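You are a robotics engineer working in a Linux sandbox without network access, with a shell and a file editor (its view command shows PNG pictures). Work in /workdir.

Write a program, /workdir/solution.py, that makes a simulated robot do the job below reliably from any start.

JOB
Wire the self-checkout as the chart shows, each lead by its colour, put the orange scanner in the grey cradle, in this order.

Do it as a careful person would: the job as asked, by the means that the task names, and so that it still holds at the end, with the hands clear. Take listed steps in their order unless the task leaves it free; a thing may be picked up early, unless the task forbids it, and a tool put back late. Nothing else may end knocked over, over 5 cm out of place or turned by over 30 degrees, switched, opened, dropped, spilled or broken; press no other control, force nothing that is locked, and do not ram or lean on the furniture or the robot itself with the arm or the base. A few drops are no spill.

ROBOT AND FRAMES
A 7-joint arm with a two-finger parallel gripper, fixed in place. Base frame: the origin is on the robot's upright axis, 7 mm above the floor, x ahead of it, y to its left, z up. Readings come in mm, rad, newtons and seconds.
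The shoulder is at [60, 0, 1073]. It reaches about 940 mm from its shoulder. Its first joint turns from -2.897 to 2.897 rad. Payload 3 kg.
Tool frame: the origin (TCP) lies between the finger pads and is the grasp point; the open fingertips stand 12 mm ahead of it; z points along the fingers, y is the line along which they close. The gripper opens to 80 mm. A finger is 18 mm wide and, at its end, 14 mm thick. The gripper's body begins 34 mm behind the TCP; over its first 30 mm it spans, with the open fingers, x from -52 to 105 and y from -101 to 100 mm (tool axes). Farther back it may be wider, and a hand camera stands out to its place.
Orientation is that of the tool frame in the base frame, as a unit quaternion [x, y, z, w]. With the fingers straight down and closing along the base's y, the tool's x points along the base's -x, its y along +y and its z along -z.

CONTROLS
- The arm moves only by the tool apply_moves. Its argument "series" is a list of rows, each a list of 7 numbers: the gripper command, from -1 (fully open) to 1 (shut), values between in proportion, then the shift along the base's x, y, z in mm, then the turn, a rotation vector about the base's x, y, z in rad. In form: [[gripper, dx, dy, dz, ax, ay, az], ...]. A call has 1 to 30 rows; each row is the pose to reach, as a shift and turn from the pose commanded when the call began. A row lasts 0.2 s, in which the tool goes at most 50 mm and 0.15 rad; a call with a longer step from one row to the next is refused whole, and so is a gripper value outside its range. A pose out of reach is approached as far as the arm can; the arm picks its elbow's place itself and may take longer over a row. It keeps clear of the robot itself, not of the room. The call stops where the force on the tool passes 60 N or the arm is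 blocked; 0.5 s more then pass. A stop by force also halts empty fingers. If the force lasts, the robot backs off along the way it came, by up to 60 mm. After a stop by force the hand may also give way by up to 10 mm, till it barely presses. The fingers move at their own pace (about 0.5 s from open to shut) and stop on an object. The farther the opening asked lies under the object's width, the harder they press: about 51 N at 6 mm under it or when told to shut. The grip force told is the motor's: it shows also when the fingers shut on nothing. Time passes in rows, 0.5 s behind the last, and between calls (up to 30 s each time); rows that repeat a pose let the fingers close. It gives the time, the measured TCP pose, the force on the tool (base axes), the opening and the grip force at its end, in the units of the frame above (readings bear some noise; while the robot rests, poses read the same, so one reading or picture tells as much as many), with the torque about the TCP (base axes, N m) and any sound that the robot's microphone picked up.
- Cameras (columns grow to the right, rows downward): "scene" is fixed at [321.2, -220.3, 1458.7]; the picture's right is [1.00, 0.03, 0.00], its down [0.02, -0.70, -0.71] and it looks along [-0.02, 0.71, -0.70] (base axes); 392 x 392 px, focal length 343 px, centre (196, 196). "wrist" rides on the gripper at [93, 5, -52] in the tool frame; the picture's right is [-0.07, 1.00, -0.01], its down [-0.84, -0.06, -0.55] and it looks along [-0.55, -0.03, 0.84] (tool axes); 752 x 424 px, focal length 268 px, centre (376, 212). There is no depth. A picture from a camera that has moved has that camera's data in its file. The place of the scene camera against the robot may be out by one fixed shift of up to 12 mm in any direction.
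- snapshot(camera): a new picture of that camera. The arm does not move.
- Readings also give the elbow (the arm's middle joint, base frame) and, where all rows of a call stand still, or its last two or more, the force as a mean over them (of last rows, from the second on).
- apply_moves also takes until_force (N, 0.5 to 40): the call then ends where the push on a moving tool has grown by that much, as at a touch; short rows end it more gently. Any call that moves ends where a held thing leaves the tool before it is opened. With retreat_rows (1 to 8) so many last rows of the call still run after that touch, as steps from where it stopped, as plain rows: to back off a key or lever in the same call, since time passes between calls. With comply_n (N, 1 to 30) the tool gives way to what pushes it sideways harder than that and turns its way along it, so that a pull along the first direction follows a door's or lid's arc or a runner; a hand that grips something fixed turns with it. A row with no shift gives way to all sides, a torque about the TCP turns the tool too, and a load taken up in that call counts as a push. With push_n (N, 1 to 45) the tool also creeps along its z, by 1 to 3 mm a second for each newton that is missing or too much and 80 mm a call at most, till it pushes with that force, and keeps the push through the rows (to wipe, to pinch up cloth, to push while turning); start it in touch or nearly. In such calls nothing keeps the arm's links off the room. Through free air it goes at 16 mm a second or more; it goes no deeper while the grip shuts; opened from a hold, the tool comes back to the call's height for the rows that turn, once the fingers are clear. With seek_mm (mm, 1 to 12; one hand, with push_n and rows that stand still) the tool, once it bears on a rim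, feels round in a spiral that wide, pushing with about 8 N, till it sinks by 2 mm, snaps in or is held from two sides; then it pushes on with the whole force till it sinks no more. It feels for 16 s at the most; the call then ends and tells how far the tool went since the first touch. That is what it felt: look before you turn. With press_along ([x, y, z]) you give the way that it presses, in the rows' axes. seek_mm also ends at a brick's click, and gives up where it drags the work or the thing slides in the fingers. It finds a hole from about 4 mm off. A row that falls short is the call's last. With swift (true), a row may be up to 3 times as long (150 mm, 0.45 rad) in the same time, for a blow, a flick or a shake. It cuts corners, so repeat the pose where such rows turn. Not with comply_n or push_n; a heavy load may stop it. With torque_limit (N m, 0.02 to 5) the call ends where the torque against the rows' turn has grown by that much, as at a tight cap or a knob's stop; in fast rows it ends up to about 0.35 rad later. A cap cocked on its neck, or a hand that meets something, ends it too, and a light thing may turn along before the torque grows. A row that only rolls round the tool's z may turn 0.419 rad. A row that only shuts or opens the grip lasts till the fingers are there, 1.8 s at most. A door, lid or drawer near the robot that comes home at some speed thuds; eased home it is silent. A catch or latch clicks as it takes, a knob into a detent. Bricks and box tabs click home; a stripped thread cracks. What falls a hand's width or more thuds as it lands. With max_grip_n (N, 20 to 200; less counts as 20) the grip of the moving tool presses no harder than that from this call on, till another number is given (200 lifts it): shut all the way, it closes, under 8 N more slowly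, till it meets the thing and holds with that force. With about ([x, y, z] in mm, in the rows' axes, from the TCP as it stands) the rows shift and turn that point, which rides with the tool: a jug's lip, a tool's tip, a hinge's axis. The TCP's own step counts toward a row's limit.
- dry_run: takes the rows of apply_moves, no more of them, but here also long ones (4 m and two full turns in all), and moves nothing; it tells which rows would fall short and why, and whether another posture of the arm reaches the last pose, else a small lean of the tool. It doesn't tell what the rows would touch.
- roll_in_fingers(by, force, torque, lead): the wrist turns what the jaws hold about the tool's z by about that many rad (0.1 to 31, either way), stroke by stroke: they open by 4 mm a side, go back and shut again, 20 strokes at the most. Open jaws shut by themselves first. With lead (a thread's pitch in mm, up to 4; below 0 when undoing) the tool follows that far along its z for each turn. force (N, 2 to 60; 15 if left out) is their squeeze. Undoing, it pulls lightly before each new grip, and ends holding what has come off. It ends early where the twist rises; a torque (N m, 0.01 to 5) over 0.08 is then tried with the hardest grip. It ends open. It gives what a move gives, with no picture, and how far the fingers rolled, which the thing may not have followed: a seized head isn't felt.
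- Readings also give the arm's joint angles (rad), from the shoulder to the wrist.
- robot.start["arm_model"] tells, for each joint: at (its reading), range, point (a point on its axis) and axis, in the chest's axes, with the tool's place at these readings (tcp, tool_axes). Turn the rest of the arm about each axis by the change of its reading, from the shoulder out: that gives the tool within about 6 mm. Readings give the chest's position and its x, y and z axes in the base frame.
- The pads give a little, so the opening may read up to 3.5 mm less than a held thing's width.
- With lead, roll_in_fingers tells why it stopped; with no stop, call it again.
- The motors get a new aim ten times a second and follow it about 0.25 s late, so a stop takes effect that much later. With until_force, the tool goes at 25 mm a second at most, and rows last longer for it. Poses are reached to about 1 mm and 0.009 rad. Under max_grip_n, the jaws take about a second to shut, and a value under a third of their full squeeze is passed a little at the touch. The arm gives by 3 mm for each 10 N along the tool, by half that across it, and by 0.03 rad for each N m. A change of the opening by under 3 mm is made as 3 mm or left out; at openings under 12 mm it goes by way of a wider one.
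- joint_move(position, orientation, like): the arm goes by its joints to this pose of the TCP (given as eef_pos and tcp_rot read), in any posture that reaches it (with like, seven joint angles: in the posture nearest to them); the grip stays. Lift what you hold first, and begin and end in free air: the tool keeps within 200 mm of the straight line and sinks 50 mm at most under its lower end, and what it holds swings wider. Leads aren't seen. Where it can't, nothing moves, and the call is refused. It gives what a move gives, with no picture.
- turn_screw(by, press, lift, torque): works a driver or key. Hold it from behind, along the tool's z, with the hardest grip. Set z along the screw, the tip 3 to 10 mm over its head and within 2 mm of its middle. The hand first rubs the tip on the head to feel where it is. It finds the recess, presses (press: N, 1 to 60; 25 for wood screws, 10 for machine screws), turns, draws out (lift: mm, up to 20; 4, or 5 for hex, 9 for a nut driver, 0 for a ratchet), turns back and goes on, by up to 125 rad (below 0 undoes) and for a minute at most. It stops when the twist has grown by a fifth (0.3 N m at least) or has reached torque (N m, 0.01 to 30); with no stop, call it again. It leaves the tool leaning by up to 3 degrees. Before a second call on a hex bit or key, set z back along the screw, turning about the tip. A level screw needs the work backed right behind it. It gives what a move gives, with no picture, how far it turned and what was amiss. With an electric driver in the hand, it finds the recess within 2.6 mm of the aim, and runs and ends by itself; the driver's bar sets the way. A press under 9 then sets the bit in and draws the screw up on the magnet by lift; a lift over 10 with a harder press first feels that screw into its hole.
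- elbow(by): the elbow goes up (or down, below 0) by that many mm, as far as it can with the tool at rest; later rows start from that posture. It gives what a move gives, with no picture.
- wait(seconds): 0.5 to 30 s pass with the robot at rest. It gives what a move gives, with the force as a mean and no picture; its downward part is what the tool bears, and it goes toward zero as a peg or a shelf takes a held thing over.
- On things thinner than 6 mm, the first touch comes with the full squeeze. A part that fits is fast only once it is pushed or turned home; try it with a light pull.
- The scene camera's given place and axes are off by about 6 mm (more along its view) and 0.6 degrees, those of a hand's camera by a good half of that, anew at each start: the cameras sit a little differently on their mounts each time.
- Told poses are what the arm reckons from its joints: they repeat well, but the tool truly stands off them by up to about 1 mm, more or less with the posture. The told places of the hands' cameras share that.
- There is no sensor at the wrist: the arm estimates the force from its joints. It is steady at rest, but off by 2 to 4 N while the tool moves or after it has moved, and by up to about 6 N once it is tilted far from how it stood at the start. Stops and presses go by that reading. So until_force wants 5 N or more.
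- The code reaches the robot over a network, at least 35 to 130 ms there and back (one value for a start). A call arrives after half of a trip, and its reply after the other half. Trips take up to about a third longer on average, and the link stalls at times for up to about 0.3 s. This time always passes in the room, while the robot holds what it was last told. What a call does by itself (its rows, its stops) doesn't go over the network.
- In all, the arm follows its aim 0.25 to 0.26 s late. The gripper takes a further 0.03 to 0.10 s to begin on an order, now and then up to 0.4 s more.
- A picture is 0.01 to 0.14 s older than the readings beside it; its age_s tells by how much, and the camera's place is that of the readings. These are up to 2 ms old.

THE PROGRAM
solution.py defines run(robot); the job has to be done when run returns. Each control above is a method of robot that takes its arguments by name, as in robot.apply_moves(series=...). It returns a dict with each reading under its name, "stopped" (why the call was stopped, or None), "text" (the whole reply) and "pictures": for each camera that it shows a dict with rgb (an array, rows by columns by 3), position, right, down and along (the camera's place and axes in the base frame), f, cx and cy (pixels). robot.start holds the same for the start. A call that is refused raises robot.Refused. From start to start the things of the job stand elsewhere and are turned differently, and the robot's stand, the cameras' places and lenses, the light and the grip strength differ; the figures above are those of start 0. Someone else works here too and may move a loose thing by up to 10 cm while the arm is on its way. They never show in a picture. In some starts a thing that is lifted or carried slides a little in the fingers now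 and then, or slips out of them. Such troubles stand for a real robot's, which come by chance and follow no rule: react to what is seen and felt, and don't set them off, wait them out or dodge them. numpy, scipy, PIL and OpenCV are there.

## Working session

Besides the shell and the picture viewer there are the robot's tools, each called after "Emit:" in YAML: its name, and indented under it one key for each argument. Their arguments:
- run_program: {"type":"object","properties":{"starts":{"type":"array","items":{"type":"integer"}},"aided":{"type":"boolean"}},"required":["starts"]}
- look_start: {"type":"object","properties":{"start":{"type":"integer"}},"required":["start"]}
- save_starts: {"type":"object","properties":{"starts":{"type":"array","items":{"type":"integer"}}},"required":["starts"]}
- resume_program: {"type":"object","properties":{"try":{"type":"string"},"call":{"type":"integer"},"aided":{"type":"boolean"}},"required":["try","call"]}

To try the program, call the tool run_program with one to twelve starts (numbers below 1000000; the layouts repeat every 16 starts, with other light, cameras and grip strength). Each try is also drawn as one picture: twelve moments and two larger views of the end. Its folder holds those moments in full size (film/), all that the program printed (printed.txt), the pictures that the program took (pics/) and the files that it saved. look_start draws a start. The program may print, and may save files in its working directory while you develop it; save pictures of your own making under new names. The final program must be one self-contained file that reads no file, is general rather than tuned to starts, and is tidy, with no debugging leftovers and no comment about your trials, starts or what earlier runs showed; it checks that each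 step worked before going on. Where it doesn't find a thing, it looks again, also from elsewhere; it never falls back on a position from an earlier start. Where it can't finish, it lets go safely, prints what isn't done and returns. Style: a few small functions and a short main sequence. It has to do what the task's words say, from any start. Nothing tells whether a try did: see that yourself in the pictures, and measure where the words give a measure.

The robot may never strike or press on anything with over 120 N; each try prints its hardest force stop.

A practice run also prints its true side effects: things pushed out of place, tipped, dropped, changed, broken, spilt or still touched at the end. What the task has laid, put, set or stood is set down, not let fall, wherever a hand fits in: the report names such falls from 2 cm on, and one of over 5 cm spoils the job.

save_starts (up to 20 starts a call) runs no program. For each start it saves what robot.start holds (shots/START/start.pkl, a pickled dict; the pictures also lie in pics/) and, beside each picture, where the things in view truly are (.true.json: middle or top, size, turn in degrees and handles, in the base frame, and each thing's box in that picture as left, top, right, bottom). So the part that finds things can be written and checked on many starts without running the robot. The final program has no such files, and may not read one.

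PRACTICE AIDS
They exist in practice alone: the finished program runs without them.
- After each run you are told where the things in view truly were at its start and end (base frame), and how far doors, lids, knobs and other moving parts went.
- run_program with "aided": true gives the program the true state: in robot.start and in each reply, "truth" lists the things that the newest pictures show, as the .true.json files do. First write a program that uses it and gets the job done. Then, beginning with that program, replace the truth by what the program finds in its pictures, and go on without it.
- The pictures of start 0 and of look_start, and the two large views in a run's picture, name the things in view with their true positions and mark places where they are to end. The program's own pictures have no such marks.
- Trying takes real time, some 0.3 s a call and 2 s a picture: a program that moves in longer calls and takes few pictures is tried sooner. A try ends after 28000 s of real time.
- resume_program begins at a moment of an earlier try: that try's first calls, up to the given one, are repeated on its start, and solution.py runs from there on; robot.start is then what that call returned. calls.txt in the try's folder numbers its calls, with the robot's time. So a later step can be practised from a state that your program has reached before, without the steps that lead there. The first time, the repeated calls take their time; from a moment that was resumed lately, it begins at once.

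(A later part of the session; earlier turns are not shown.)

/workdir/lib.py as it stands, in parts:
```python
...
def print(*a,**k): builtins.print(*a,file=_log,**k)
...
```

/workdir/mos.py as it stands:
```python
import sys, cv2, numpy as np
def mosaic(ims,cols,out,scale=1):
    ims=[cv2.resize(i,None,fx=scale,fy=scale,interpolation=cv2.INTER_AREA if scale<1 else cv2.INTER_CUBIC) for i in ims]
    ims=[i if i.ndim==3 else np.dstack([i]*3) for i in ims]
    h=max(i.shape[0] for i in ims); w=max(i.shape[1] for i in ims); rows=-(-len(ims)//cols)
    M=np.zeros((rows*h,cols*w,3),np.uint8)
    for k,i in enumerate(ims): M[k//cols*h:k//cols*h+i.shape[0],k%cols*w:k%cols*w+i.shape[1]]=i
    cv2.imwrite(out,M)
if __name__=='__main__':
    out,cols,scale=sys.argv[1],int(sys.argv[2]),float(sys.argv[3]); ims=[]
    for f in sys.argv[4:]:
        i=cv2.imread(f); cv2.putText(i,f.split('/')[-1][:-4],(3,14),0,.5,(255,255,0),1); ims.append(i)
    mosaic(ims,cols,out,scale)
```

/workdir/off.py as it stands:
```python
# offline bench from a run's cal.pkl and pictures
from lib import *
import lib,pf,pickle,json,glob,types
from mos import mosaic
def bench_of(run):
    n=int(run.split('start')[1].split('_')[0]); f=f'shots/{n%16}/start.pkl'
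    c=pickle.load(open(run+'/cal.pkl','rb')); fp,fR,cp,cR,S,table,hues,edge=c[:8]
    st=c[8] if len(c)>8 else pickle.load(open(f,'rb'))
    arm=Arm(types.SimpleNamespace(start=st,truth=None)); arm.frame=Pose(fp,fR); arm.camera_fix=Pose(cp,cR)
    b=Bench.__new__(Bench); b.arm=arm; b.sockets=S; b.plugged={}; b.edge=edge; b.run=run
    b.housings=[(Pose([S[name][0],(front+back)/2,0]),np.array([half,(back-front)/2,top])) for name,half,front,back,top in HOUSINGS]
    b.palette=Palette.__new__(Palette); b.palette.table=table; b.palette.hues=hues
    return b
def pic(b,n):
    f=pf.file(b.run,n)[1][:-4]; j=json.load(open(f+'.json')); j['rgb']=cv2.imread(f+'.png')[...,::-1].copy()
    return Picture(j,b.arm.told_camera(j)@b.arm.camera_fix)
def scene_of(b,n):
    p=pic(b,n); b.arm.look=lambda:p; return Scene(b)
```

```bash
cd /workdir; grep -h "~END" runs/08[67]*/log.txt | grep -v cradle | grep -o "true-off \[[^]]*\]" | tr -d '[],' | awk '{print $2}' | sort -n | awk '{printf "%s ",$1}'; echo; grep -h "~check" runs/08[67]*/log.txt | sed -E 's/.*check [a-z]+ ?[a-z0-9]*\[ *([-0-9.]+) +([-0-9.]+).*score ([0-9.]+) true-off \[([-0-9.]+).*/\2 \4 \3/' | sort -k2,2n | awk 'NR<=8||NR%10==0{printf "(%s|%s|%s) ",$1,$2,$3}'; echo; ls runs/088_start2005/pics | grep png | tr -d 'a-z_.' | tr '\n' ' '; cat pv.py tv.py; cat runs/088_start2005/pics/$(ls runs/088_start2005/pics | grep json | tail -1) | tr -d ' \n' | cut -c1-400
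```

```text
-2.9 -2.1 -2.0 -2.0 -1.8 -1.5 -1.4 -1.4 -1.3 -1.2 -1.2 -1.1 -1.0 -1.0 -1.0 -1.0 -0.9 -0.9 -0.9 -0.9 -0.9 -0.8 -0.8 -0.8 -0.8 -0.7 -0.7 -0.7 -0.7 -0.6 -0.6 -0.6 -0.6 -0.6 -0.6 -0.5 -0.5 -0.5 -0.5 -0.4 -0.4 -0.4 -0.4 -0.4 -0.3 -0.3 -0.3 -0.3 -0.3 -0.3 -0.2 -0.2 -0.2 -0.2 -0.2 -0.2 -0.2 -0.2 -0.1 -0.1 -0.1 -0.1 -0.1 -0.0 -0.0 -0.0 -0.0 -0.0 -0.0 0.0 0.0 0.0 0.0 0.0 0.1 0.1 0.1 0.1 0.1 0.1 0.1 0.2 0.2 0.2 0.2 0.2 0.2 0.3 0.3 0.3 0.3 0.4 0.4 0.4 0.4 0.4 0.4 0.5 0.5 0.5 0.7 0.7 0.7 0.7 0.7 0.7 0.7 0.7 0.8 0.8 0.8 0.8 0.8 0.8 0.9 0.9 1.1 1.1 1.2 2.3 2.5 2.6 3.0 3.1 3.3 3.4 3.6 3.7 
(-2.1|-2.9|0.76) (-0.3|-2.1|0.68) (1.1|-2.0|0.92) (1.2|-2.0|0.92) (1.|-1.8|0.92) (1.4|-1.5|0.92) (1.1|-1.4|0.93) (1.4|-1.4|0.65) (1.2|-1.2|0.71) (2.1|-0.9|0.85) (-0.1|-0.6|0.69) (0.3|-0.4|0.66) (4.2|-0.3|0.84) (1.7|-0.1|0.74) (2.|-0.0|0.71) (2.1|0.1|0.91) (1.6|0.3|0.93) (3.1|0.5|0.84) (1.9|0.8|0.89) (3.|2.3|0.74) 
000 000 002 004 007 009 011 014 016 018 021 023 025 028 030 031 042 045 047 050 053 062 071 087 089 091 094 096 100 108 122 124 126 138 141 144 147 162 164 166 169 177 193 195 197 201 214 216 220 233 247 250 253 262 275 277 280 292 294 296 298 300 308 310 312 314 317 324 326 328 330 333 340 342 344 346 349 356 358 360 362 364 372 374 376 378 380 391 393 395 398 416 418 420 423 441 443 445 448 456 469 471 473 484 486 488 490 501 503 505 508 515 529 531 534 546 559 561 564 572 586 589 592 594 596 599 608 615 617 # pv.py cols scale run:n,n run:n ... : the wrist pictures at or before those calls
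import sys,os,cv2,pf,glob
from mos import mosaic
ims=[]
for a in sys.argv[3:]:
    r,ns=a.split(':'); k,s=r.split('_')
    for n in map(int,ns.split(',')):
        n,f=pf.file(glob.glob(f'runs/{int(k):03d}_start{s}*')[0],n)
        i=cv2.imread(f).copy(); cv2.putText(i,f'{s}:{n}',(3,24),0,.8,(255,255,255),2); ims.append(i)
mosaic(ims,int(sys.argv[1]),'v/a.png',float(sys.argv[2]))
# tv.py run_start first last [cols mm/px]: rectified overview pictures, labelled by call
from off import *
import re,sys
ims=[]; cols=int(sys.argv[1]); res=float(sys.argv[2])
for a in sys.argv[3:]:
    r,rng=(a+':0-9999').split(':')[:2]; k,s=r.split('_'); lo,hi=map(int,rng.split('-')); r=f'runs/{int(k):03d}_start{s}'
    b=bench_of(r); n=0; high=False; acted=True
    for l in open(r+'/log.txt'):
        m=re.match(r' +#(\d+)',l); n=int(m[1]) if m else n
        m=re.search(r'joint.*p=\[(.*?)\]',l)
        if m: p=eval(m[1]); high=p[2]>230 and abs(p[0])<30
        if re.match('HOLD|DRAG|SHOVE',l): acted=True
        if re.search('came down on|no longer where|cable alone',l): acted=False
        if l.startswith('  scene') and high and acted and lo<=n<=hi:
            acted=False; p=pic(b,n); i=p.sample(p.rgb,plane_grid(0,X,Y,np.arange(-500,500,res),np.arange(25,-335,-res)))[...,::-1].copy()
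            cv2.putText(i,f'{s}:{n}',(3,i.shape[0]-5),0,.5,(255,255,255),2); ims.append(i)
print(len(ims)); mosaic(ims[:48],cols,'v/a.png',1)
{"position":[407.1,355.0,1069.5],"right":[-0.6527,0.7563,-0.0443],"down":[0.7121,0.6324,0.3049],"along":[0.2587,0.1675,-0.9514],"f":251.6,"cx":376.0,"cy":212.0,"age_s":0.037}
```

View /workdir/runs/088_start2005/film.png

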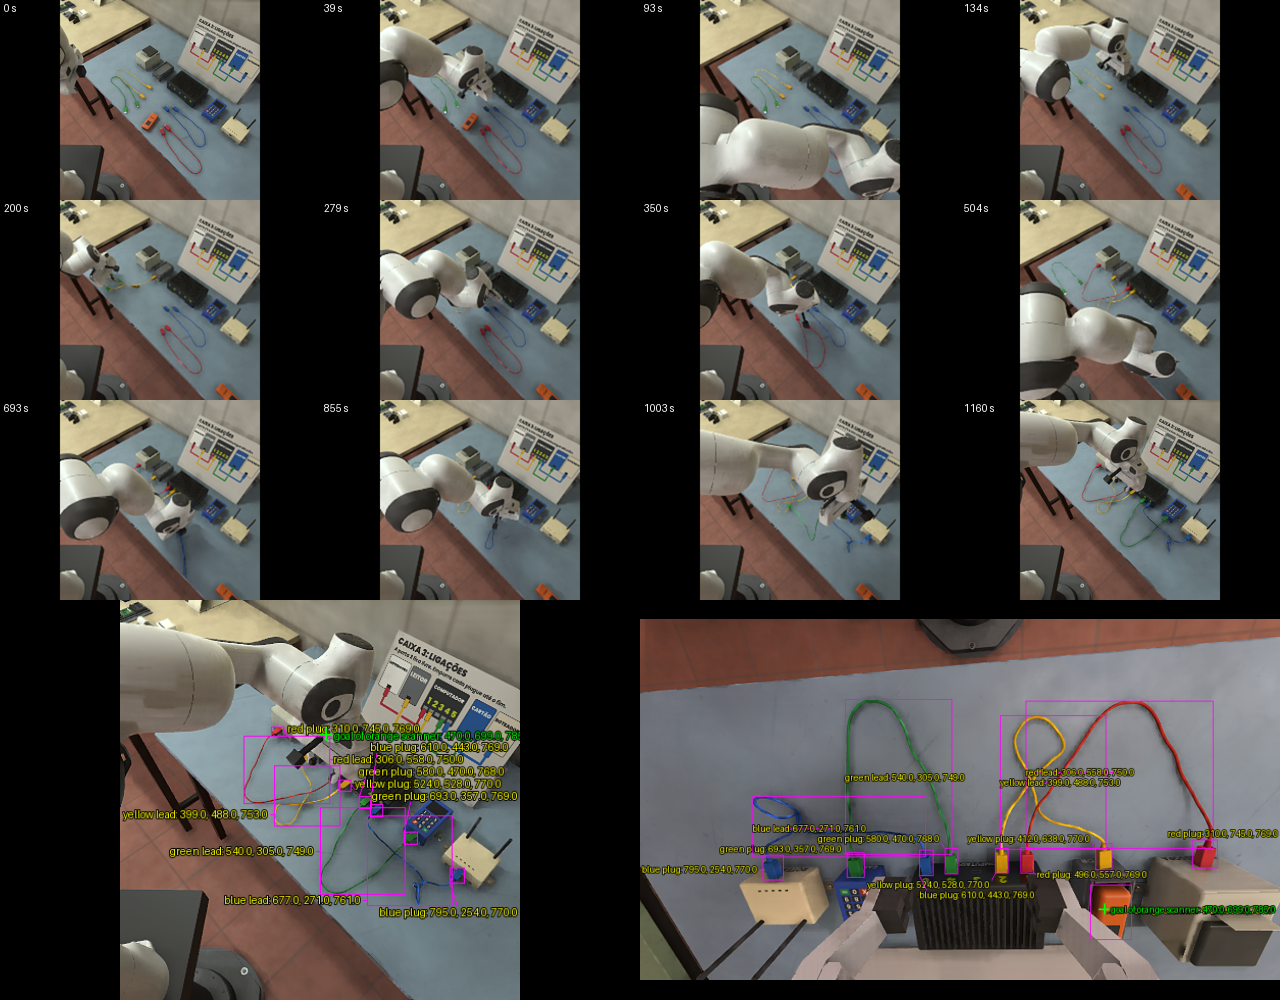

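```bash
cd /workdir && ls runs/088_start2003 runs/088_start2003/film && cat runs/088_start2003/printed.txt | head -50 && wc -l runs/088_start2003/calls.txt && ls runs/088_start2003/pics | wc -l
```

```text
runs/088_start2003:
calls.txt
film
film.png
pics
printed.txt
solution.py

runs/088_start2003/film:
00_0s.png
01_38s.png
02_63s.png
03_119s.png
04_173s.png
05_246s.png
06_307s.png
07_439s.png
08_611s.png
09_796s.png
10_884s.png
11_980s.png
Trying again: the fingers did not shut on the cable alone
Trying again: no plug of the green lead is found where the hand can take it
Trying again: no plug of the green lead is found where the hand can take it
Trying again: no plug of the green lead is found where the hand can take it
Trying again: no plug of the green lead is found where the hand can take it
Trying again: no plug of the green lead is found where the hand can take it
Trying again: no plug of the green lead is found where the hand can take it
Trying again: no plug of the green lead is found where the hand can take it
Trying again: no plug of the green lead is found where the hand can take it
Trying again: no plug of the green lead is found where the hand can take it
Trying again: no plug of the green lead is found where the hand can take it
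Trying again: no plug of the green lead is found where the hand can take it
Trying again: no plug of the green lead is found where the hand can take it
Trying again: no plug of the green lead is found where the hand can take it
Trying again: no plug of the green lead is found where the hand can take it
Trying again: no plug of the green lead is found where the hand can take it
Trying again: no plug of the green lead is found where the hand can take it
Plugged in: yellow at reader, yellow at port 2, red at printer, red at port 1, blue at router, blue at port 5
Not done: the green lead is not in
569 runs/088_start2003/calls.txt
348
```

View /workdir/runs/088_start2003/film.png

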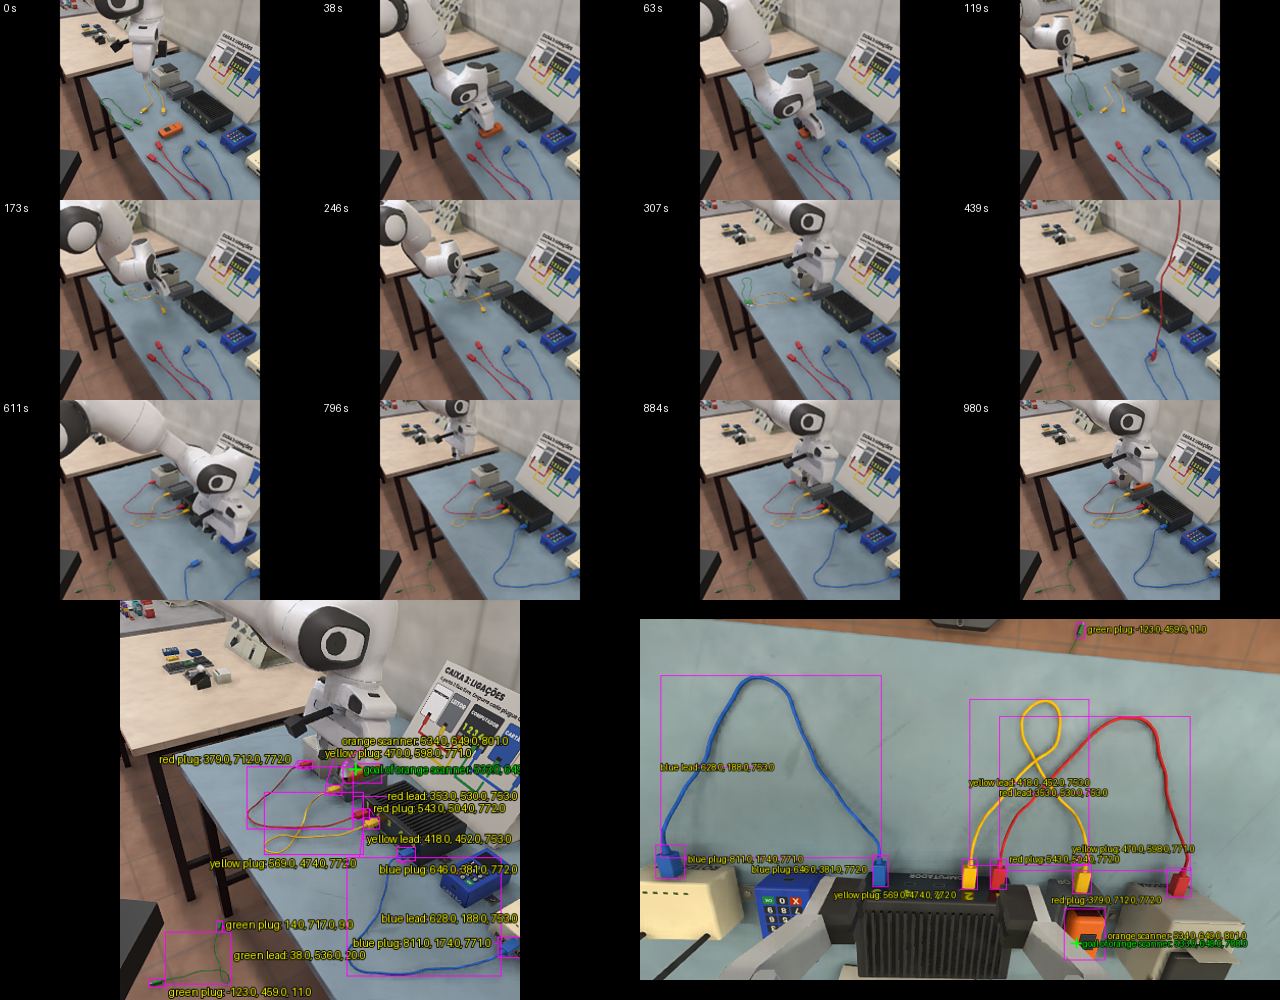

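```bash
cd /workdir && cat src/g_act.py
```

```text
# ---------------------------------------------------------------- handling

SWINGS = (0, 30, -30, 60, -60, 90, -90)  # turns about the vertical that may bring a leaning hand within reach
HANGING, LAID_OUT = np.array([[25, 0, CABLE_LENGTH + 45], [450, 0, 60]])  # a held plug, from where its twin is to lie


def raised(pose, height=HOVER):
    return pose.shifted(max(height - pose.p[2], 0) * Z)


def lower(arm, pose, allowed):
    """Go down to the pose by feel; the fingers may bear on something up to so far above it."""
    arm.go(pose.shifted(26 * Z))
    if not arm.move(pose, step=3, until_force=7) and arm.pose.p[2] - pose.p[2] > allowed:
        raise Trouble("the fingers came down on something")


def rise(arm):
    """Lift the empty hand; where a cable has caught on it, give way to it, work the fingers and lift again."""
    for opening in (45, 10, 80, 80):
        if arm.move(raised(arm.pose.shifted(30 * Z), 170), step=20, until_force=10) or not arm.reading["stopped"]:
            return
        print("HOOKED", arm.pose.p, arm.force)  # DEV
        arm.move(arm.pose.shifted(15 * arm.force / norm(arm.force)), step=5, until_force=7)
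        arm.grip(opening)


def let_go(arm, opening):
    arm.grip(opening)
    rise(arm)


def unhook(bench):
    """Where the camera shows a cable hanging behind a finger's pad, lean the hand till it slides off."""
    arm, view, upright = bench.arm, bench.view(), bench.arm.pose
    coloured = np.float32((abs(chroma(view.picture.rgb)) > 0.55) | (view.masks["blue"] > 0.9))
    close_by, inside = cv2.erode(coloured, np.ones((7, 7))), arm.width / 2
    for side in (-1, 1):
        ledge = upright(lattice(range(-9, 10, 3), side * (inside + np.arange(-4, 13, 2)), (-12, -16)))
        if view.picture.sample(close_by, ledge[None]).sum() > 2:
            print("UNHOOK", side, upright.p)  # DEV
            R = upright.R @ turn(-side * 65 * DEG * X)
            leaning = [Pose(upright.p, turn(swing * DEG * Z) @ R) for swing in SWINGS]
            arm.grip(80)
            arm.move(next((pose for pose in leaning if workable(arm, upright, pose)), upright), rest=3, until_force=15)
            arm.move(upright)


def shove(bench, start, end):
    """Push along the table with the shut fingers."""
    arm = bench.arm
    bench.touched.append(start.p)
    arm.grip(0)
    arm.travel(raised(start))
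    lower(arm, start, 6)
    arm.move(arm.pose.shifted(end.p - start.p), step=5, until_force=12)
    arm.move(arm.pose.shifted((start.p - end.p) * 8 / norm(start.p - end.p)))
    rise(arm)


def drag(scene, start, end):
    """Pinch a cable, lift it over what lies about, and lay it down at the end or short of where it holds back."""
    arm = scene.bench.arm
    scene.bench.touched.append(start.p)
    arm.grip(PINCH)
    arm.travel(raised(start))
    lower(arm, start, 2.5)
    arm.grip(0)
    if not 1 < arm.width < 7:
        arm.grip(PINCH)
        raise Trouble("the fingers did not shut on the cable alone")
    shift = end.p - start.p
    lift, inward = (24 + norm(shift) ** 2 / 800) * Z, max(shift[1], 0) * Y
    if not arm.move(start.shifted(0.3 * shift + 0.6 * inward + lift), end.shifted(lift), step=5, until_force=12):
        print("CAUGHT")  # DEV
        end = tips_at(arm.pose.p - 20 * shift / norm(shift), 0.5, end.R)
    arm.move(end.shifted(3 * Z), step=5, until_force=7)
    let_go(arm, 60 if fits(way_down(end), 60, scene.obstacles()) else PINCH)
    unhook(scene.bench)


def set_down(arm, place):
    """Lower what is held till it stands and let it go; tells whether the tool got down to the place."""
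    if arm.move(place.shifted(16 * Z), step=5, until_force=9):
        arm.move(place.shifted(-9 * Z), step=2, until_force=6)
    print("SETDOWN", arm.pose.p - place.p)  # DEV
    above = arm.pose.p[2] - place.p[2]
    let_go(arm, max(arm.width + 10, 50))
    return above < 4.5


def bring_over(arm, place, swing=0):
    """Bring what is held over the place or as near as its cable lets it, turned by as much of the swing as can be."""
    start = raised(arm.pose, 62)
    ends = [Pose([*place[:2], start.p[2]], turn(part * swing * Z) @ start.R) for part in (1, 0.75, 0.5, 0)]
    arm.move(start, next((end for end in ends if workable(arm, start, end)), ends[-1]), step=10, until_force=10)


def lay_at(arm, place, swing=0):
    bring_over(arm, place, swing)
    set_down(arm, tips_at(arm.pose.p, 6, arm.pose.R))


def roll_over(arm, start, *onward):
    """Let go of a plug that lies on its side, take it by its two ends instead and roll it flat."""
    let_go(arm, 32)
    arm.grip(70)
    arm.travel(raised(start))
    lower(arm, start, 3)
    arm.grip(0)
    print("ROLL", arm.width)  # DEV
    arm.move(*onward, step=4, until_force=9)
    let_go(arm, 70)


def lay_flat(bench, colour, plug):
    """Roll a held plug off its side; one that lies askew or leaves no room for that is laid out in the open."""
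    arm, yaw = bench.arm, heading(plug.R[:, 0])
    if arm.width < 2 * HALF[colour][1] - 2 and (poses := plan_roll(bench, arm.pose)):
        return roll_over(arm, *poses)
    arm.grip(arm.width + 4, max_grip_n=200)
    arm.go(tips_at(arm.pose.p, 5, hand(heading(arm.pose.R[:, 0]))), step=4)
    arm.grip(0)
    others = [bench.seat(socket) for socket in bench.filled(colour)] + bench.overview.things[colour]
    x = max(others, key=lambda other: norm(other.p - plug.p)).p[0]
    swing, far = wrap(heading([-np.sign(x), -2]) - yaw), np.clip(x - 400 * np.sign(x), -340, 340)
    bench.touched.append(bench.overview.free_spot(colour, [far, -170], yaw + swing).p)
    return lay_at(arm, bench.touched[-1], swing)


def grasp(bench, colour, thing, hold):
    """From above the thing, go down and shut the fingers on it, gently at first."""
    arm = bench.arm
    lower(arm, thing @ hold.tool.shifted(hold.entry * X), 1.5)
    if hold.entry:
        arm.go(thing @ hold.tool, step=3, until_force=8)
    if all(arm.grip(0, max_grip_n=force) and abs(arm.width + 0.9 - 2 * HALF[colour][1]) < 1.2 for force in (20, 200)):
        return
    print("WIDTH", arm.width * 10)  # DEV
    if colour != SCANNER and 10 < arm.width < 23:
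        lay_flat(bench, colour, thing)
    arm.grip(hold.opening, max_grip_n=200)
    raise Trouble(f"the fingers did not shut squarely on the {colour} thing")


def pick(bench, colour, thing, hold):
    """Take the thing, after a last look at it, and lift it a little."""
    arm = bench.arm
    bench.touched.append(thing.p)
    arm.grip(hold.opening)
    arm.travel(raised(thing @ hold.tool))
    view = bench.view()
    seen, score = view.fit(colour, thing)
    moved = thing.inv()(seen.p)
    dev_truth(arm, "hover", colour, seen, score)  # DEV
    dev_keep(arm, view, "hover", colour, seen)  # DEV
    if score < SURE or norm(moved / [13, 8, 1]) > 1:
        raise Trouble(f"the {colour} thing is no longer where it was seen")
    seen = seen @ Pose(-moved * X)  # along the slanting view, the look from above is the better
    grasp(bench, colour, seen, hold)
    for draw in hold.draws:
        arm.move(seen @ hold.tool.shifted(draw * X + 3 * Z), step=5, until_force=10)
    arm.go(arm.pose.shifted(35 * Z), step=12)
    if arm.width < 8:
        raise Trouble(f"the {colour} thing has slipped out")


def carry(arm, goal, climb):
    """Bring what is held to the goal, low at first, climbing so far and turning it late, in front of the devices."""
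    start = arm.pose
    first, last = (np.array([pose.p[0], min(pose.p[1], -85), start.p[2]]) for pose in (start, goal))
    swing = arm.swing(start, goal)
    tilt = rotvec((turn(swing * Z) @ start.R).T @ goal.R)
    path = [Pose(first + gone * (last - first) + turned * climb * Z,
                 turn(turned * swing * Z) @ start.R @ turn(gone * tilt))
            for gone, turned in ((0, 0), (0.5, 0.25), (0.85, 0.6), (1, 1))]
    if not arm.move(*path, goal, step=20, until_force=24):
        if arm.reading["stopped"]:
            raise Trouble(f"the carrying was {arm.reading['stopped']}")
        arm.move(raised(arm.pose, 130))
        arm.travel(raised(goal, 130))
        arm.go(goal, until_force=10)


def lift_clear(bench, colour, tool, laid_out):
    """Lift a lead by the held plug till it hangs free of the others, and lay it out straight behind that plug."""
    arm, start = bench.arm, bench.arm.pose
    top = laid_out @ Pose(HANGING - LAID_OUT) @ tool
    above = np.linspace([bench.overview.middle(colour), *top.p[1:]], top.p, 6)
    climb, swing = next((p for p in above if arm.reaches(Pose(p, top.R))), top.p) - start.p, arm.swing(start, top)
    print("LIFT", start.p + climb, top.p, swing / DEG, np.array(arm.bearing_and_roll(top)) / DEG)  # DEV
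    path = [Pose(start.p + part * climb, turn(part * swing * Z) @ start.R) for part in (0.5, 1)]
    arm.go(*path, step=20, until_force=12)
    arm.go(top, step=10, rest=6)
    arm.go(laid_out @ tool, step=12)


def held_now(bench, colour, tool):
    """The tool's pose on the held thing, which may have slid; the surer the camera is of that, the more it counts."""
    arm, view, sharp = bench.arm, bench.view(), colour != SCANNER
    expected = arm.pose @ tool.inv()
    unmoved = view.fit(colour, expected, (0.7, 0.6, 0.5, 0.01, 0.015, 0.01), sharp)[1]
    seen, score = view.fit(colour, expected, (6, 0.6, 3, 0.01, 0.15 if sharp else 0.05, 0.01), sharp)
    dev_truth(arm, "expected", colour, expected, unmoved)  # DEV
    dev_truth(arm, "held", colour, seen, score)  # DEV
    dev_keep(arm, view, "held", colour, expected)  # DEV
    if score < SURE or arm.width < 8:
        raise Trouble(f"the {colour} thing has slipped out or sits badly in the fingers")
    slid, trust = expected.inv() @ seen, np.interp(score - unmoved, (0.02, 0.18), (0, 1))
    if trust > 0.3: print("SLID", slid.p * trust, rotvec(slid.R)[1] / DEG * trust)  # DEV
    return Pose(trust * slid.p * [1, 0, 1], turn(trust * rotvec(slid.R) * Y)).inv() @ tool


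def free_hand(bench):
    """After trouble: put down what is still held and lift the hand."""
    arm = bench.arm
    if arm.opening == 0 and arm.width > 8:
        kind, wish = SCANNER if arm.width > 30 else LEADS[0], [0.8 * arm.pose.p[0], -130]
        lay_at(arm, bench.overview.free_spot(kind, wish, heading(arm.pose.R[:, 0])).p)
    else:
        let_go(arm, max(arm.opening, PINCH * (arm.width > 1)))
    unhook(bench)


# ---------------------------------------------------------------- the leads

SAG = 0.3  # the arm sinks by this part of what it gives under a level push


def press(arm, force, limit=-12):
    """Push toward the sockets, level and without side load, till a plug snaps or the force or y's limit is reached."""
    height = arm.pose.p[2]
    while not arm.heard["snap"] and -arm.force[1] < force and arm.pose.p[1] < limit:
        onward = np.clip((force + arm.force[1]) / 4, 1.5, 6) * (Y + SAG * Z)
        centring = 0.15 * arm.force[0] * X + 0.7 * (height - arm.pose.p[2]) * Z
        if not arm.move(arm.commanded.shifted(onward + centring), step=2):
            break
    arm.move(arm.pose)


def push_in(arm, colour, home):
    """Push the held plug at its socket, and feel round if it meets the rim; tells whether the tip went in."""
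    def within(depth):
        return arm.heard["snap"] or -8 < home.p[1] - arm.pose.p[1] < depth

    arm.heard["snap"] = 0
    arm.move(home, step=1.5, until_force=9)
    press(arm, 20)
    if not within(TIP[colour] - 1.5):
        arm.move(arm.commanded, rest=3, push_n=12, seek_mm=4, press_along=(arm.frame.R @ Y).tolist())
    press(arm, min(8 + 0.6 * arm.reading["grip_force"], 46))
    if within(TIP[colour] - 1.5) and not within(5.2):
        press(arm, 46, home.p[1] - 1)
    print("PUSH", arm.pose.p - home.p, arm.heard["snap"])  # DEV
    return within(TIP[colour] - 2.5)


def press_from_behind(arm, housings):
    """Press a plug home that sticks in its socket, with the fingers astride its cable, where they cannot slide."""
    start = arm.pose
    upright, tilted = (tips_at(start.p, SOCKET_HEIGHT - 10, R) for R in (hand(heading(start.R[:, 0])), start.R))
    beside, opening = upright if fits([upright], 10, housings) and arm.reaches(upright) else tilted, arm.opening
    arm.move(arm.pose.shifted(-20 * Y), beside.shifted(-42 * Y), step=10)
    arm.grip(10)
    arm.move(beside.shifted(-12 * Y), step=3, until_force=12)
    press(arm, 49, beside.p[1] - 8)
    print("ROCK", arm.pose.p - beside.p, arm.heard["snap"])  # DEV
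    arm.move(arm.pose.shifted(-3 * Y))
    arm.grip(opening)


def holds_fast(arm, home):
    """Take a plug in its socket again and try it with a light pull."""
    arm.go(home.shifted(-3 * Y), step=5, until_force=10)
    arm.grip(0)
    fast = not arm.move(home.shifted(-12 * Y), step=1, until_force=14) and arm.reading["stopped"]
    print("FAST", bool(fast), arm.pose.p - home.p)  # DEV
    return fast


def plug_in(bench, colour, planned, socket):
    """Bring the held plug to the socket and push till it snaps in; if it does not, draw it out and try once more."""
    arm, seat, opening = bench.arm, bench.seat(socket), 2 * HALF[colour][1] + 5
    before = (seat @ planned).shifted(30 * Z - 40 * Y)
    carry(arm, before, 45)
    for _ in range(2):
        home = seat @ held_now(bench, colour, planned)
        ready = home.shifted(-(TIP[colour] + 4) * Y)
        if not fits([home.shifted(-4 * Y)], opening, bench.housings, 0):
            break
        arm.go(ready.shifted(14 * Z - 4 * Y), step=20)
        arm.go(ready, step=4, until_force=8)
        if push_in(arm, colour, home):
            arm.grip(opening)
            if not arm.heard["snap"]:
                press_from_behind(arm, bench.housings)
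            if arm.heard["snap"] or holds_fast(arm, home):
                bench.plugged[socket] = colour
                return let_go(arm, opening)
        arm.go(ready.shifted(-10 * Y), before, step=5, until_force=40)
        arm.travel(before)
    raise Trouble(f"the {colour} plug did not snap into the {socket}")


def plugs_in_turn(bench, plugs, sockets):
    """Pairs of plug and socket: first the untried plugs, and the short ways, which leave the other end lying."""
    return sorted(product(plugs, sockets),
                  key=lambda pair: (bench.tries_at(pair[0].p), norm(pair[0].p - bench.sockets[pair[1]])))


def lost_end(scene, colour, plug):
    """The cable from where it goes out of sight back to this plug, and a guess at the other plug's place."""
    cable = scene.trace(colour, plug)[::-1]
    if len(cable) < 8:
        raise Trouble(f"the loose end of the {colour} lead is not found")
    onward = -Y if cable[0, 1] < scene.bench.edge + 25 else (cable[0] - cable[1]) / CABLE_STEP
    print("FETCH", len(cable), cable[0])  # DEV
    beyond = cable[0] + np.outer((3, 2, 1), onward) * CABLE_STEP
    return np.vstack([beyond, cable]), cable[0] + onward * (CABLE_LENGTH + 20 - len(cable) * CABLE_STEP)


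def shift_plug(scene, colour, plug, way, tries):
    """Lay a plug where the hand can take it along its way; tells whether it could be held for that."""
    bench = scene.bench
    for swing in np.array([0, 45, -45]) * DEG:
        spot = bench.overview.free_spot(colour, [plug.p[0], -170], heading(plug.R[:, 0]) + swing)
        if any(hand_turns(bench.arm, colour, [spot, *way])) and (hold := plan_hold(scene, colour, plug, [spot], tries)):
            print("SHIFT", spot.p, swing / DEG)  # DEV
            pick(bench, colour, plug, hold)
            lay_at(bench.arm, spot.p, swing)
            return True
    return False


def fetch(bench, colour, plug):
    """Follow a lead from a plug, and tow its other end, which is out of sight, into the open."""
    scene = bench.look_over(plug.p[0], 310)
    drag(scene, *plan_drag(scene, colour, [lost_end(scene, colour, plug)]))


def tow(bench, colour, plugs):
    """Take a lead by its cable and tow one of these plugs into the open; tells whether there was room for that."""
    scene = bench.look_over(plugs[0].p[0], 310)
    for flip in (0, np.pi):
        with suppress(NoRoom):
            ends = [(scene.trace(colour, plug @ Pose(R=turn(flip * Z))), plug.p) for plug in plugs]
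            drag(scene, *plan_drag(scene, colour, ends))
            return True
    return False


def ways_in(bench, colour):
    """The plug's poses on its way to each socket that may come next; a lead from the far side is laid out first."""
    ways = {socket: [bench.seat(socket)] for socket in bench.empty(colour)}
    outer = max(ways, key=lambda socket: abs(bench.sockets[socket][0]))
    side = np.sign(bench.sockets[outer][0])
    if len(ways) == 2 and bench.overview.middle(colour) * side < 0:
        tail = bench.overview.free_spot(colour, [-30 * side, -170], heading(side * X))
        return {outer: [tail @ Pose(LAID_OUT), *ways[outer]]}
    return ways


def bring_out(bench, colour, found, tries):
    """Bring a plug into the open: by its body, by its cable, or by the cable from the end that is plugged in."""
    if any(shift_plug(scene, colour, plug, way, tries) for plug, scene, way in found):
        return
    if found and tow(bench, colour, [plug for plug, _, _ in found]):
        return
    if not bench.filled(colour):
        raise Trouble(f"no plug of the {colour} lead is found where the hand can take it")
    fetch(bench, colour, bench.seat(bench.filled(colour)[0]))


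def wire_step(bench, colour, tries):
    """Plug in one end of a lead or, where neither can be taken as it lies, bring one into the open."""
    ways, close_ups = ways_in(bench, colour), {}
    seats = [bench.seat(socket) for socket in bench.filled(colour)]
    plugs = bench.scene.things[colour][:2 - len(seats)]
    if len(plugs + seats) == 1 and (seats or tries % 2):
        return fetch(bench, colour, (plugs + seats)[0])
    cornered = [plug for plug in plugs if not bench.edge + 40 < plug.p[1] < -75 and tries < 3]
    untried = [plug for plug in plugs if not bench.tries_at(plug.p) and tries % 2]
    for seen, socket in plugs_in_turn(bench, cornered or untried or plugs, ways):
        if seen not in close_ups:
            close_ups[seen] = bench.look_closer(colour, seen), bench.scene, ways[socket]
            print("NEXT", colour, seen.p, round(heading(seen.R[:, 0]) / DEG), socket, "t", bench.arm.reading["t"])  # DEV
        plug, scene, _ = close_ups[seen]
        if plug and (hold := plan_hold(scene, colour, plug, ways[socket], tries)):
            pick(bench, colour, plug, hold)
            for laid_out in ways[socket][:-1]:
                lift_clear(bench, colour, hold.tool, laid_out)
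            return plug_in(bench, colour, hold.tool, socket)
    return bring_out(bench, colour, [close_up for close_up in close_ups.values() if close_up[0]], tries)


def check_plugs(bench):
    """Look at the filled sockets, and strike out those whose plug is not there."""
    for x in (-270, 0, 270):
        bench.look_down(x, -120, 200)
        view = bench.view()
        for socket, colour in list(bench.plugged.items()):
            seat = bench.seat(socket)
            if abs(seat.p[0] - x) < 135:
                _, score = view.fit(colour, seat, (3, 1, 0, 0, 0, 0.03))
                dev_truth(bench.arm, "check " + socket + str((_.p - seat.p).round(1)), colour, seat, score)  # DEV
                if score < 0.3:
                    del bench.plugged[socket]


# ---------------------------------------------------------------- the scanner

def move_scanner(bench, scanner, goal, tries):
    """Lay the scanner at the goal and tell whether it sits; where it can't be taken, push it into the open."""
    arm = bench.arm
    if not scanner:
        raise Trouble("the scanner is no longer where it was seen")
    for scanner.R in sorted([scanner.R, scanner.R @ turn(np.pi * Z)], key=lambda R: -R[:, 0] @ goal.R[:, 0]):
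        if hold := plan_hold(bench.scene, SCANNER, scanner, [goal], tries):
            pick(bench, SCANNER, scanner, hold)
            over = (goal @ hold.tool).shifted(25 * Z)
            carry(arm, raised(over, 65).shifted(min(-90 - over.p[1], 0) * Y), 10)
            place = goal @ held_now(bench, SCANNER, hold.tool)
            arm.go(place.shifted(25 * Z + (arm.pose.p - place.p) * Y), place.shifted(25 * Z), step=20)
            return set_down(arm, place)
    shove(bench, *plan_shove(bench.scene, scanner))
    return False


def off_cradle(bench):
    """How far the scanner lies off the middle of its cradle."""
    goal = bench.cradled()
    bench.arm.travel(bench.arm.aimed(goal.p, hand(90 * DEG, 35 * DEG), 200))
    seen, score = bench.view().fit(SCANNER, goal, (6, 3, 0, 0, 0, 0.1))
    dev_truth(bench.arm, "cradled", SCANNER, seen, score)  # DEV
    print("CRADLE", (seen.p - goal.p)[:2].round(1), round(score, 2))  # DEV
    if score < SURE:
        raise Trouble("the scanner is not found")
    return seen.p - goal.p


def scanner_step(bench, tries):
    """Lay the scanner in its cradle, from the table or from where it sits askew; tells whether it is in."""
    goal = bench.cradled() @ Pose(1.5 * Z, turn(4 * DEG * X))  # the lean keeps the hand off the printer
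    loose = bench.scene.things[SCANNER]
    scanner = bench.look_closer(SCANNER, loose[0]) if loose else goal.shifted(off_cradle(bench) + 2 * Z)
    return move_scanner(bench, scanner, goal, tries) and norm(off_cradle(bench)) < 7


# ---------------------------------------------------------------- the job

def attempt(bench, action, *arguments):
    """Run a step; after trouble, free the hand."""
    try:
        return action(bench, *arguments)
    except Trouble as trouble:
        print("Trying again:", trouble)
        with suppress(Trouble):
            free_hand(bench)
        return False


def scanner_aside(bench, tries):
    """Lay the scanner at the table's right end, where no cable will fall on it; tells whether it is there."""
    spot, found = bench.look_over(330).free_spot(SCANNER, [490, -230], 0), bench.search(SCANNER).things[SCANNER]
    if not found:
        raise Trouble("the scanner is not found")
    return found[0].p[0] > 400 or move_scanner(bench, bench.look_closer(SCANNER, found[0]), spot, tries)


def lead_aside(bench, colour, beyond):
    """Tow a lead that lies on the left out of the others' way by its bight; tells whether none of it is in the way."""
    scene = bench.look_over(-280)
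    ends = [(scene.trace(colour, plug), plug.p) for plug in scene.things[colour] if beyond < plug.p[0] < 50]
    if ends:
        drag(scene, *plan_drag(scene, colour, ends, pulls_aside, CABLE_LENGTH / 2))
    return not ends


def undone(bench):
    """What is left: the leads, in a turn that keeps their loops off each other's plugs, and then the scanner."""
    leads = [bench.wiring[device] for device in ("reader", "printer", "router", "card terminal")]
    return [colour for colour in leads if bench.empty(colour)] + [SCANNER] * (not bench.scanner_in)


def make_room(bench):
    """Clear the scanner and the lead that goes in last from where the first leads will hang."""
    any(attempt(bench, scanner_aside, tries) for tries in range(9))
    any(attempt(bench, lead_aside, bench.wiring["card terminal"], x) for x in (-330, -290, -250))


def step(bench, colour, tries):
    """Find the things of a colour anew and bring them one step on."""
    bench.search(colour, len(bench.empty(colour)) or 1)
    if colour == SCANNER:
        bench.scanner_in = scanner_step(bench, tries)
    else:
        wire_step(bench, colour, tries)


def work(bench):
    """Do step after step, checking each, till all is done; a lead that resists waits till the others are in."""
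    tries = Counter()
    for _ in range(70):
        todo = [colour for colour in undone(bench) if tries[colour] < 16]
        if not todo:
            return
        colour, filled = min(todo, key=lambda colour: (colour == SCANNER, tries[colour] // 10)), len(bench.plugged)
        attempt(bench, step, colour, tries[colour] % 10)
        tries[colour] += 1
        if len(bench.plugged) > filled:
            tries[colour], bench.touched = 0, []
        if bench.arm.heard.pop("pop", 0) or filled < len(bench.plugged) == len(bench.wiring):
            attempt(bench, check_plugs)


def report(bench):
    print("Plugged in:", ", ".join(f"{colour} at {socket}" for socket, colour in bench.plugged.items()) or "nothing")
    for colour in undone(bench):
        print("Not done:", "the scanner is not in its cradle" if colour == SCANNER else f"the {colour} lead is not in")


def run(robot):
    robot = Logged(robot)  # DEV
    arm = Arm(robot)
    robot.arm = arm  # DEV
    try:
        if dev_resume(arm): return  # DEV
        bench = Bench(arm)
        dev_cal(bench)  # DEV
        bench.wiring = read_chart(bench)
    except Trouble as trouble:
        print("Not done: neither the leads nor the scanner, as", trouble)
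        with suppress(Trouble):
            rise(arm)
        return
    make_room(bench)
    work(bench)
    attempt(bench, Bench.look_over, 0)
    dev_end(bench, bench.wiring, bench.scanner_in)  # DEV
    report(bench)
```

```bash
cd /workdir && python3 -c "
import mos,glob
from PIL import Image
import numpy as np
fs=sorted(glob.glob('runs/088_start2003/film/*.png'))
ims=[np.array(Image.open(f).convert('RGB')) for f in fs[2:8]]
print(ims[0].shape)
mos.mosaic(ims,3,'v/a.png',1.3)
"; ls runs/088_start2003/pics | head -120 | grep png | tr '\n' ' '; sed -n 1,200p runs/088_start2003/calls.txt | cut -c1-110 | grep -n -i -E "snapshot|stop" | head -80
```

```text
(400, 640, 3)
000_scene.png 000_wrist.png 002_wrist.png 004_wrist.png 007_wrist.png 009_wrist.png 011_wrist.png 014_wrist.png 016_wrist.png 018_wrist.png 021_wrist.png 023_wrist.png 025_wrist.png 028_wrist.png 030_wrist.png 031_wrist.png 042_wrist.png 045_wrist.png 048_wrist.png 051_wrist.png 055_wrist.png 064_wrist.png 073_wrist.png 089_wrist.png 095_wrist.png 097_wrist.png 099_wrist.png 102_wrist.png 105_wrist.png 114_wrist.png 130_wrist.png 132_wrist.png 134_wrist.png 145_wrist.png 150_wrist.png 153_wrist.png 155_wrist.png 167_wrist.png 169_wrist.png 171_wrist.png 173_wrist.png 185_wrist.png 191_wrist.png 193_wrist.png 195_wrist.png 206_wrist.png 212_wrist.png 214_wrist.png 217_wrist.png 225_wrist.png 240_wrist.png 243_wrist.png 246_wrist.png 259_wrist.png 272_wrist.png 274_wrist.png 278_wrist.png 285_wrist.png 299_wrist.png 301_wrist.png 2:2 1.7 s snapshot
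4:4 3.7 s snapshot
6:6 6.0 s snapshot
8:8 8.5 s snapshot
10:10 10.8 s snapshot
12:12 13.4 s snapshot
14:14 15.4 s snapshot
16:16 16.8 s snapshot
18:18 19.3 s snapshot
20:20 21.6 s snapshot
22:22 24.2 s snapshot
24:24 26.2 s snapshot
26:26 29.0 s snapshot
27:27 29.1 s snapshot
36:36 42.6 s snapshot
38:38 45.0 s snapshot
41:41 49.0 s snapshot
43:43 51.2 s snapshot
46:46 58.0 s snapshot
53:53 85.8 s snapshot
60:60 102.6 s snapshot
71:71 137.6 s snapshot
76:76 145.5 s snapshot
78:78 147.7 s snapshot
80:80 150.9 s snapshot
82:82 154.8 s snapshot
85:85 157.9 s snapshot
92:92 172.8 s snapshot
106:106 194.5 s snapshot
108:108 196.8 s snapshot
110:110 201.7 s snapshot
119:119 220.5 s snapshot
124:124 229.8 s snapshot
126:126 232.2 s snapshot
128:128 236.7 s snapshot
138:138 261.1 s snapshot
140:140 264.1 s snapshot
142:142 267.2 s snapshot
144:144 272.0 s snapshot
154:154 297.3 s snapshot
159:159 307.4 s snapshot
161:161 310.0 s snapshot
163:163 314.9 s snapshot
173:173 339.6 s snapshot
178:178 349.8 s snapshot
180:180 353.1 s snapshot
183:183 359.1 s snapshot
190:190 378.8 s snapshot
```

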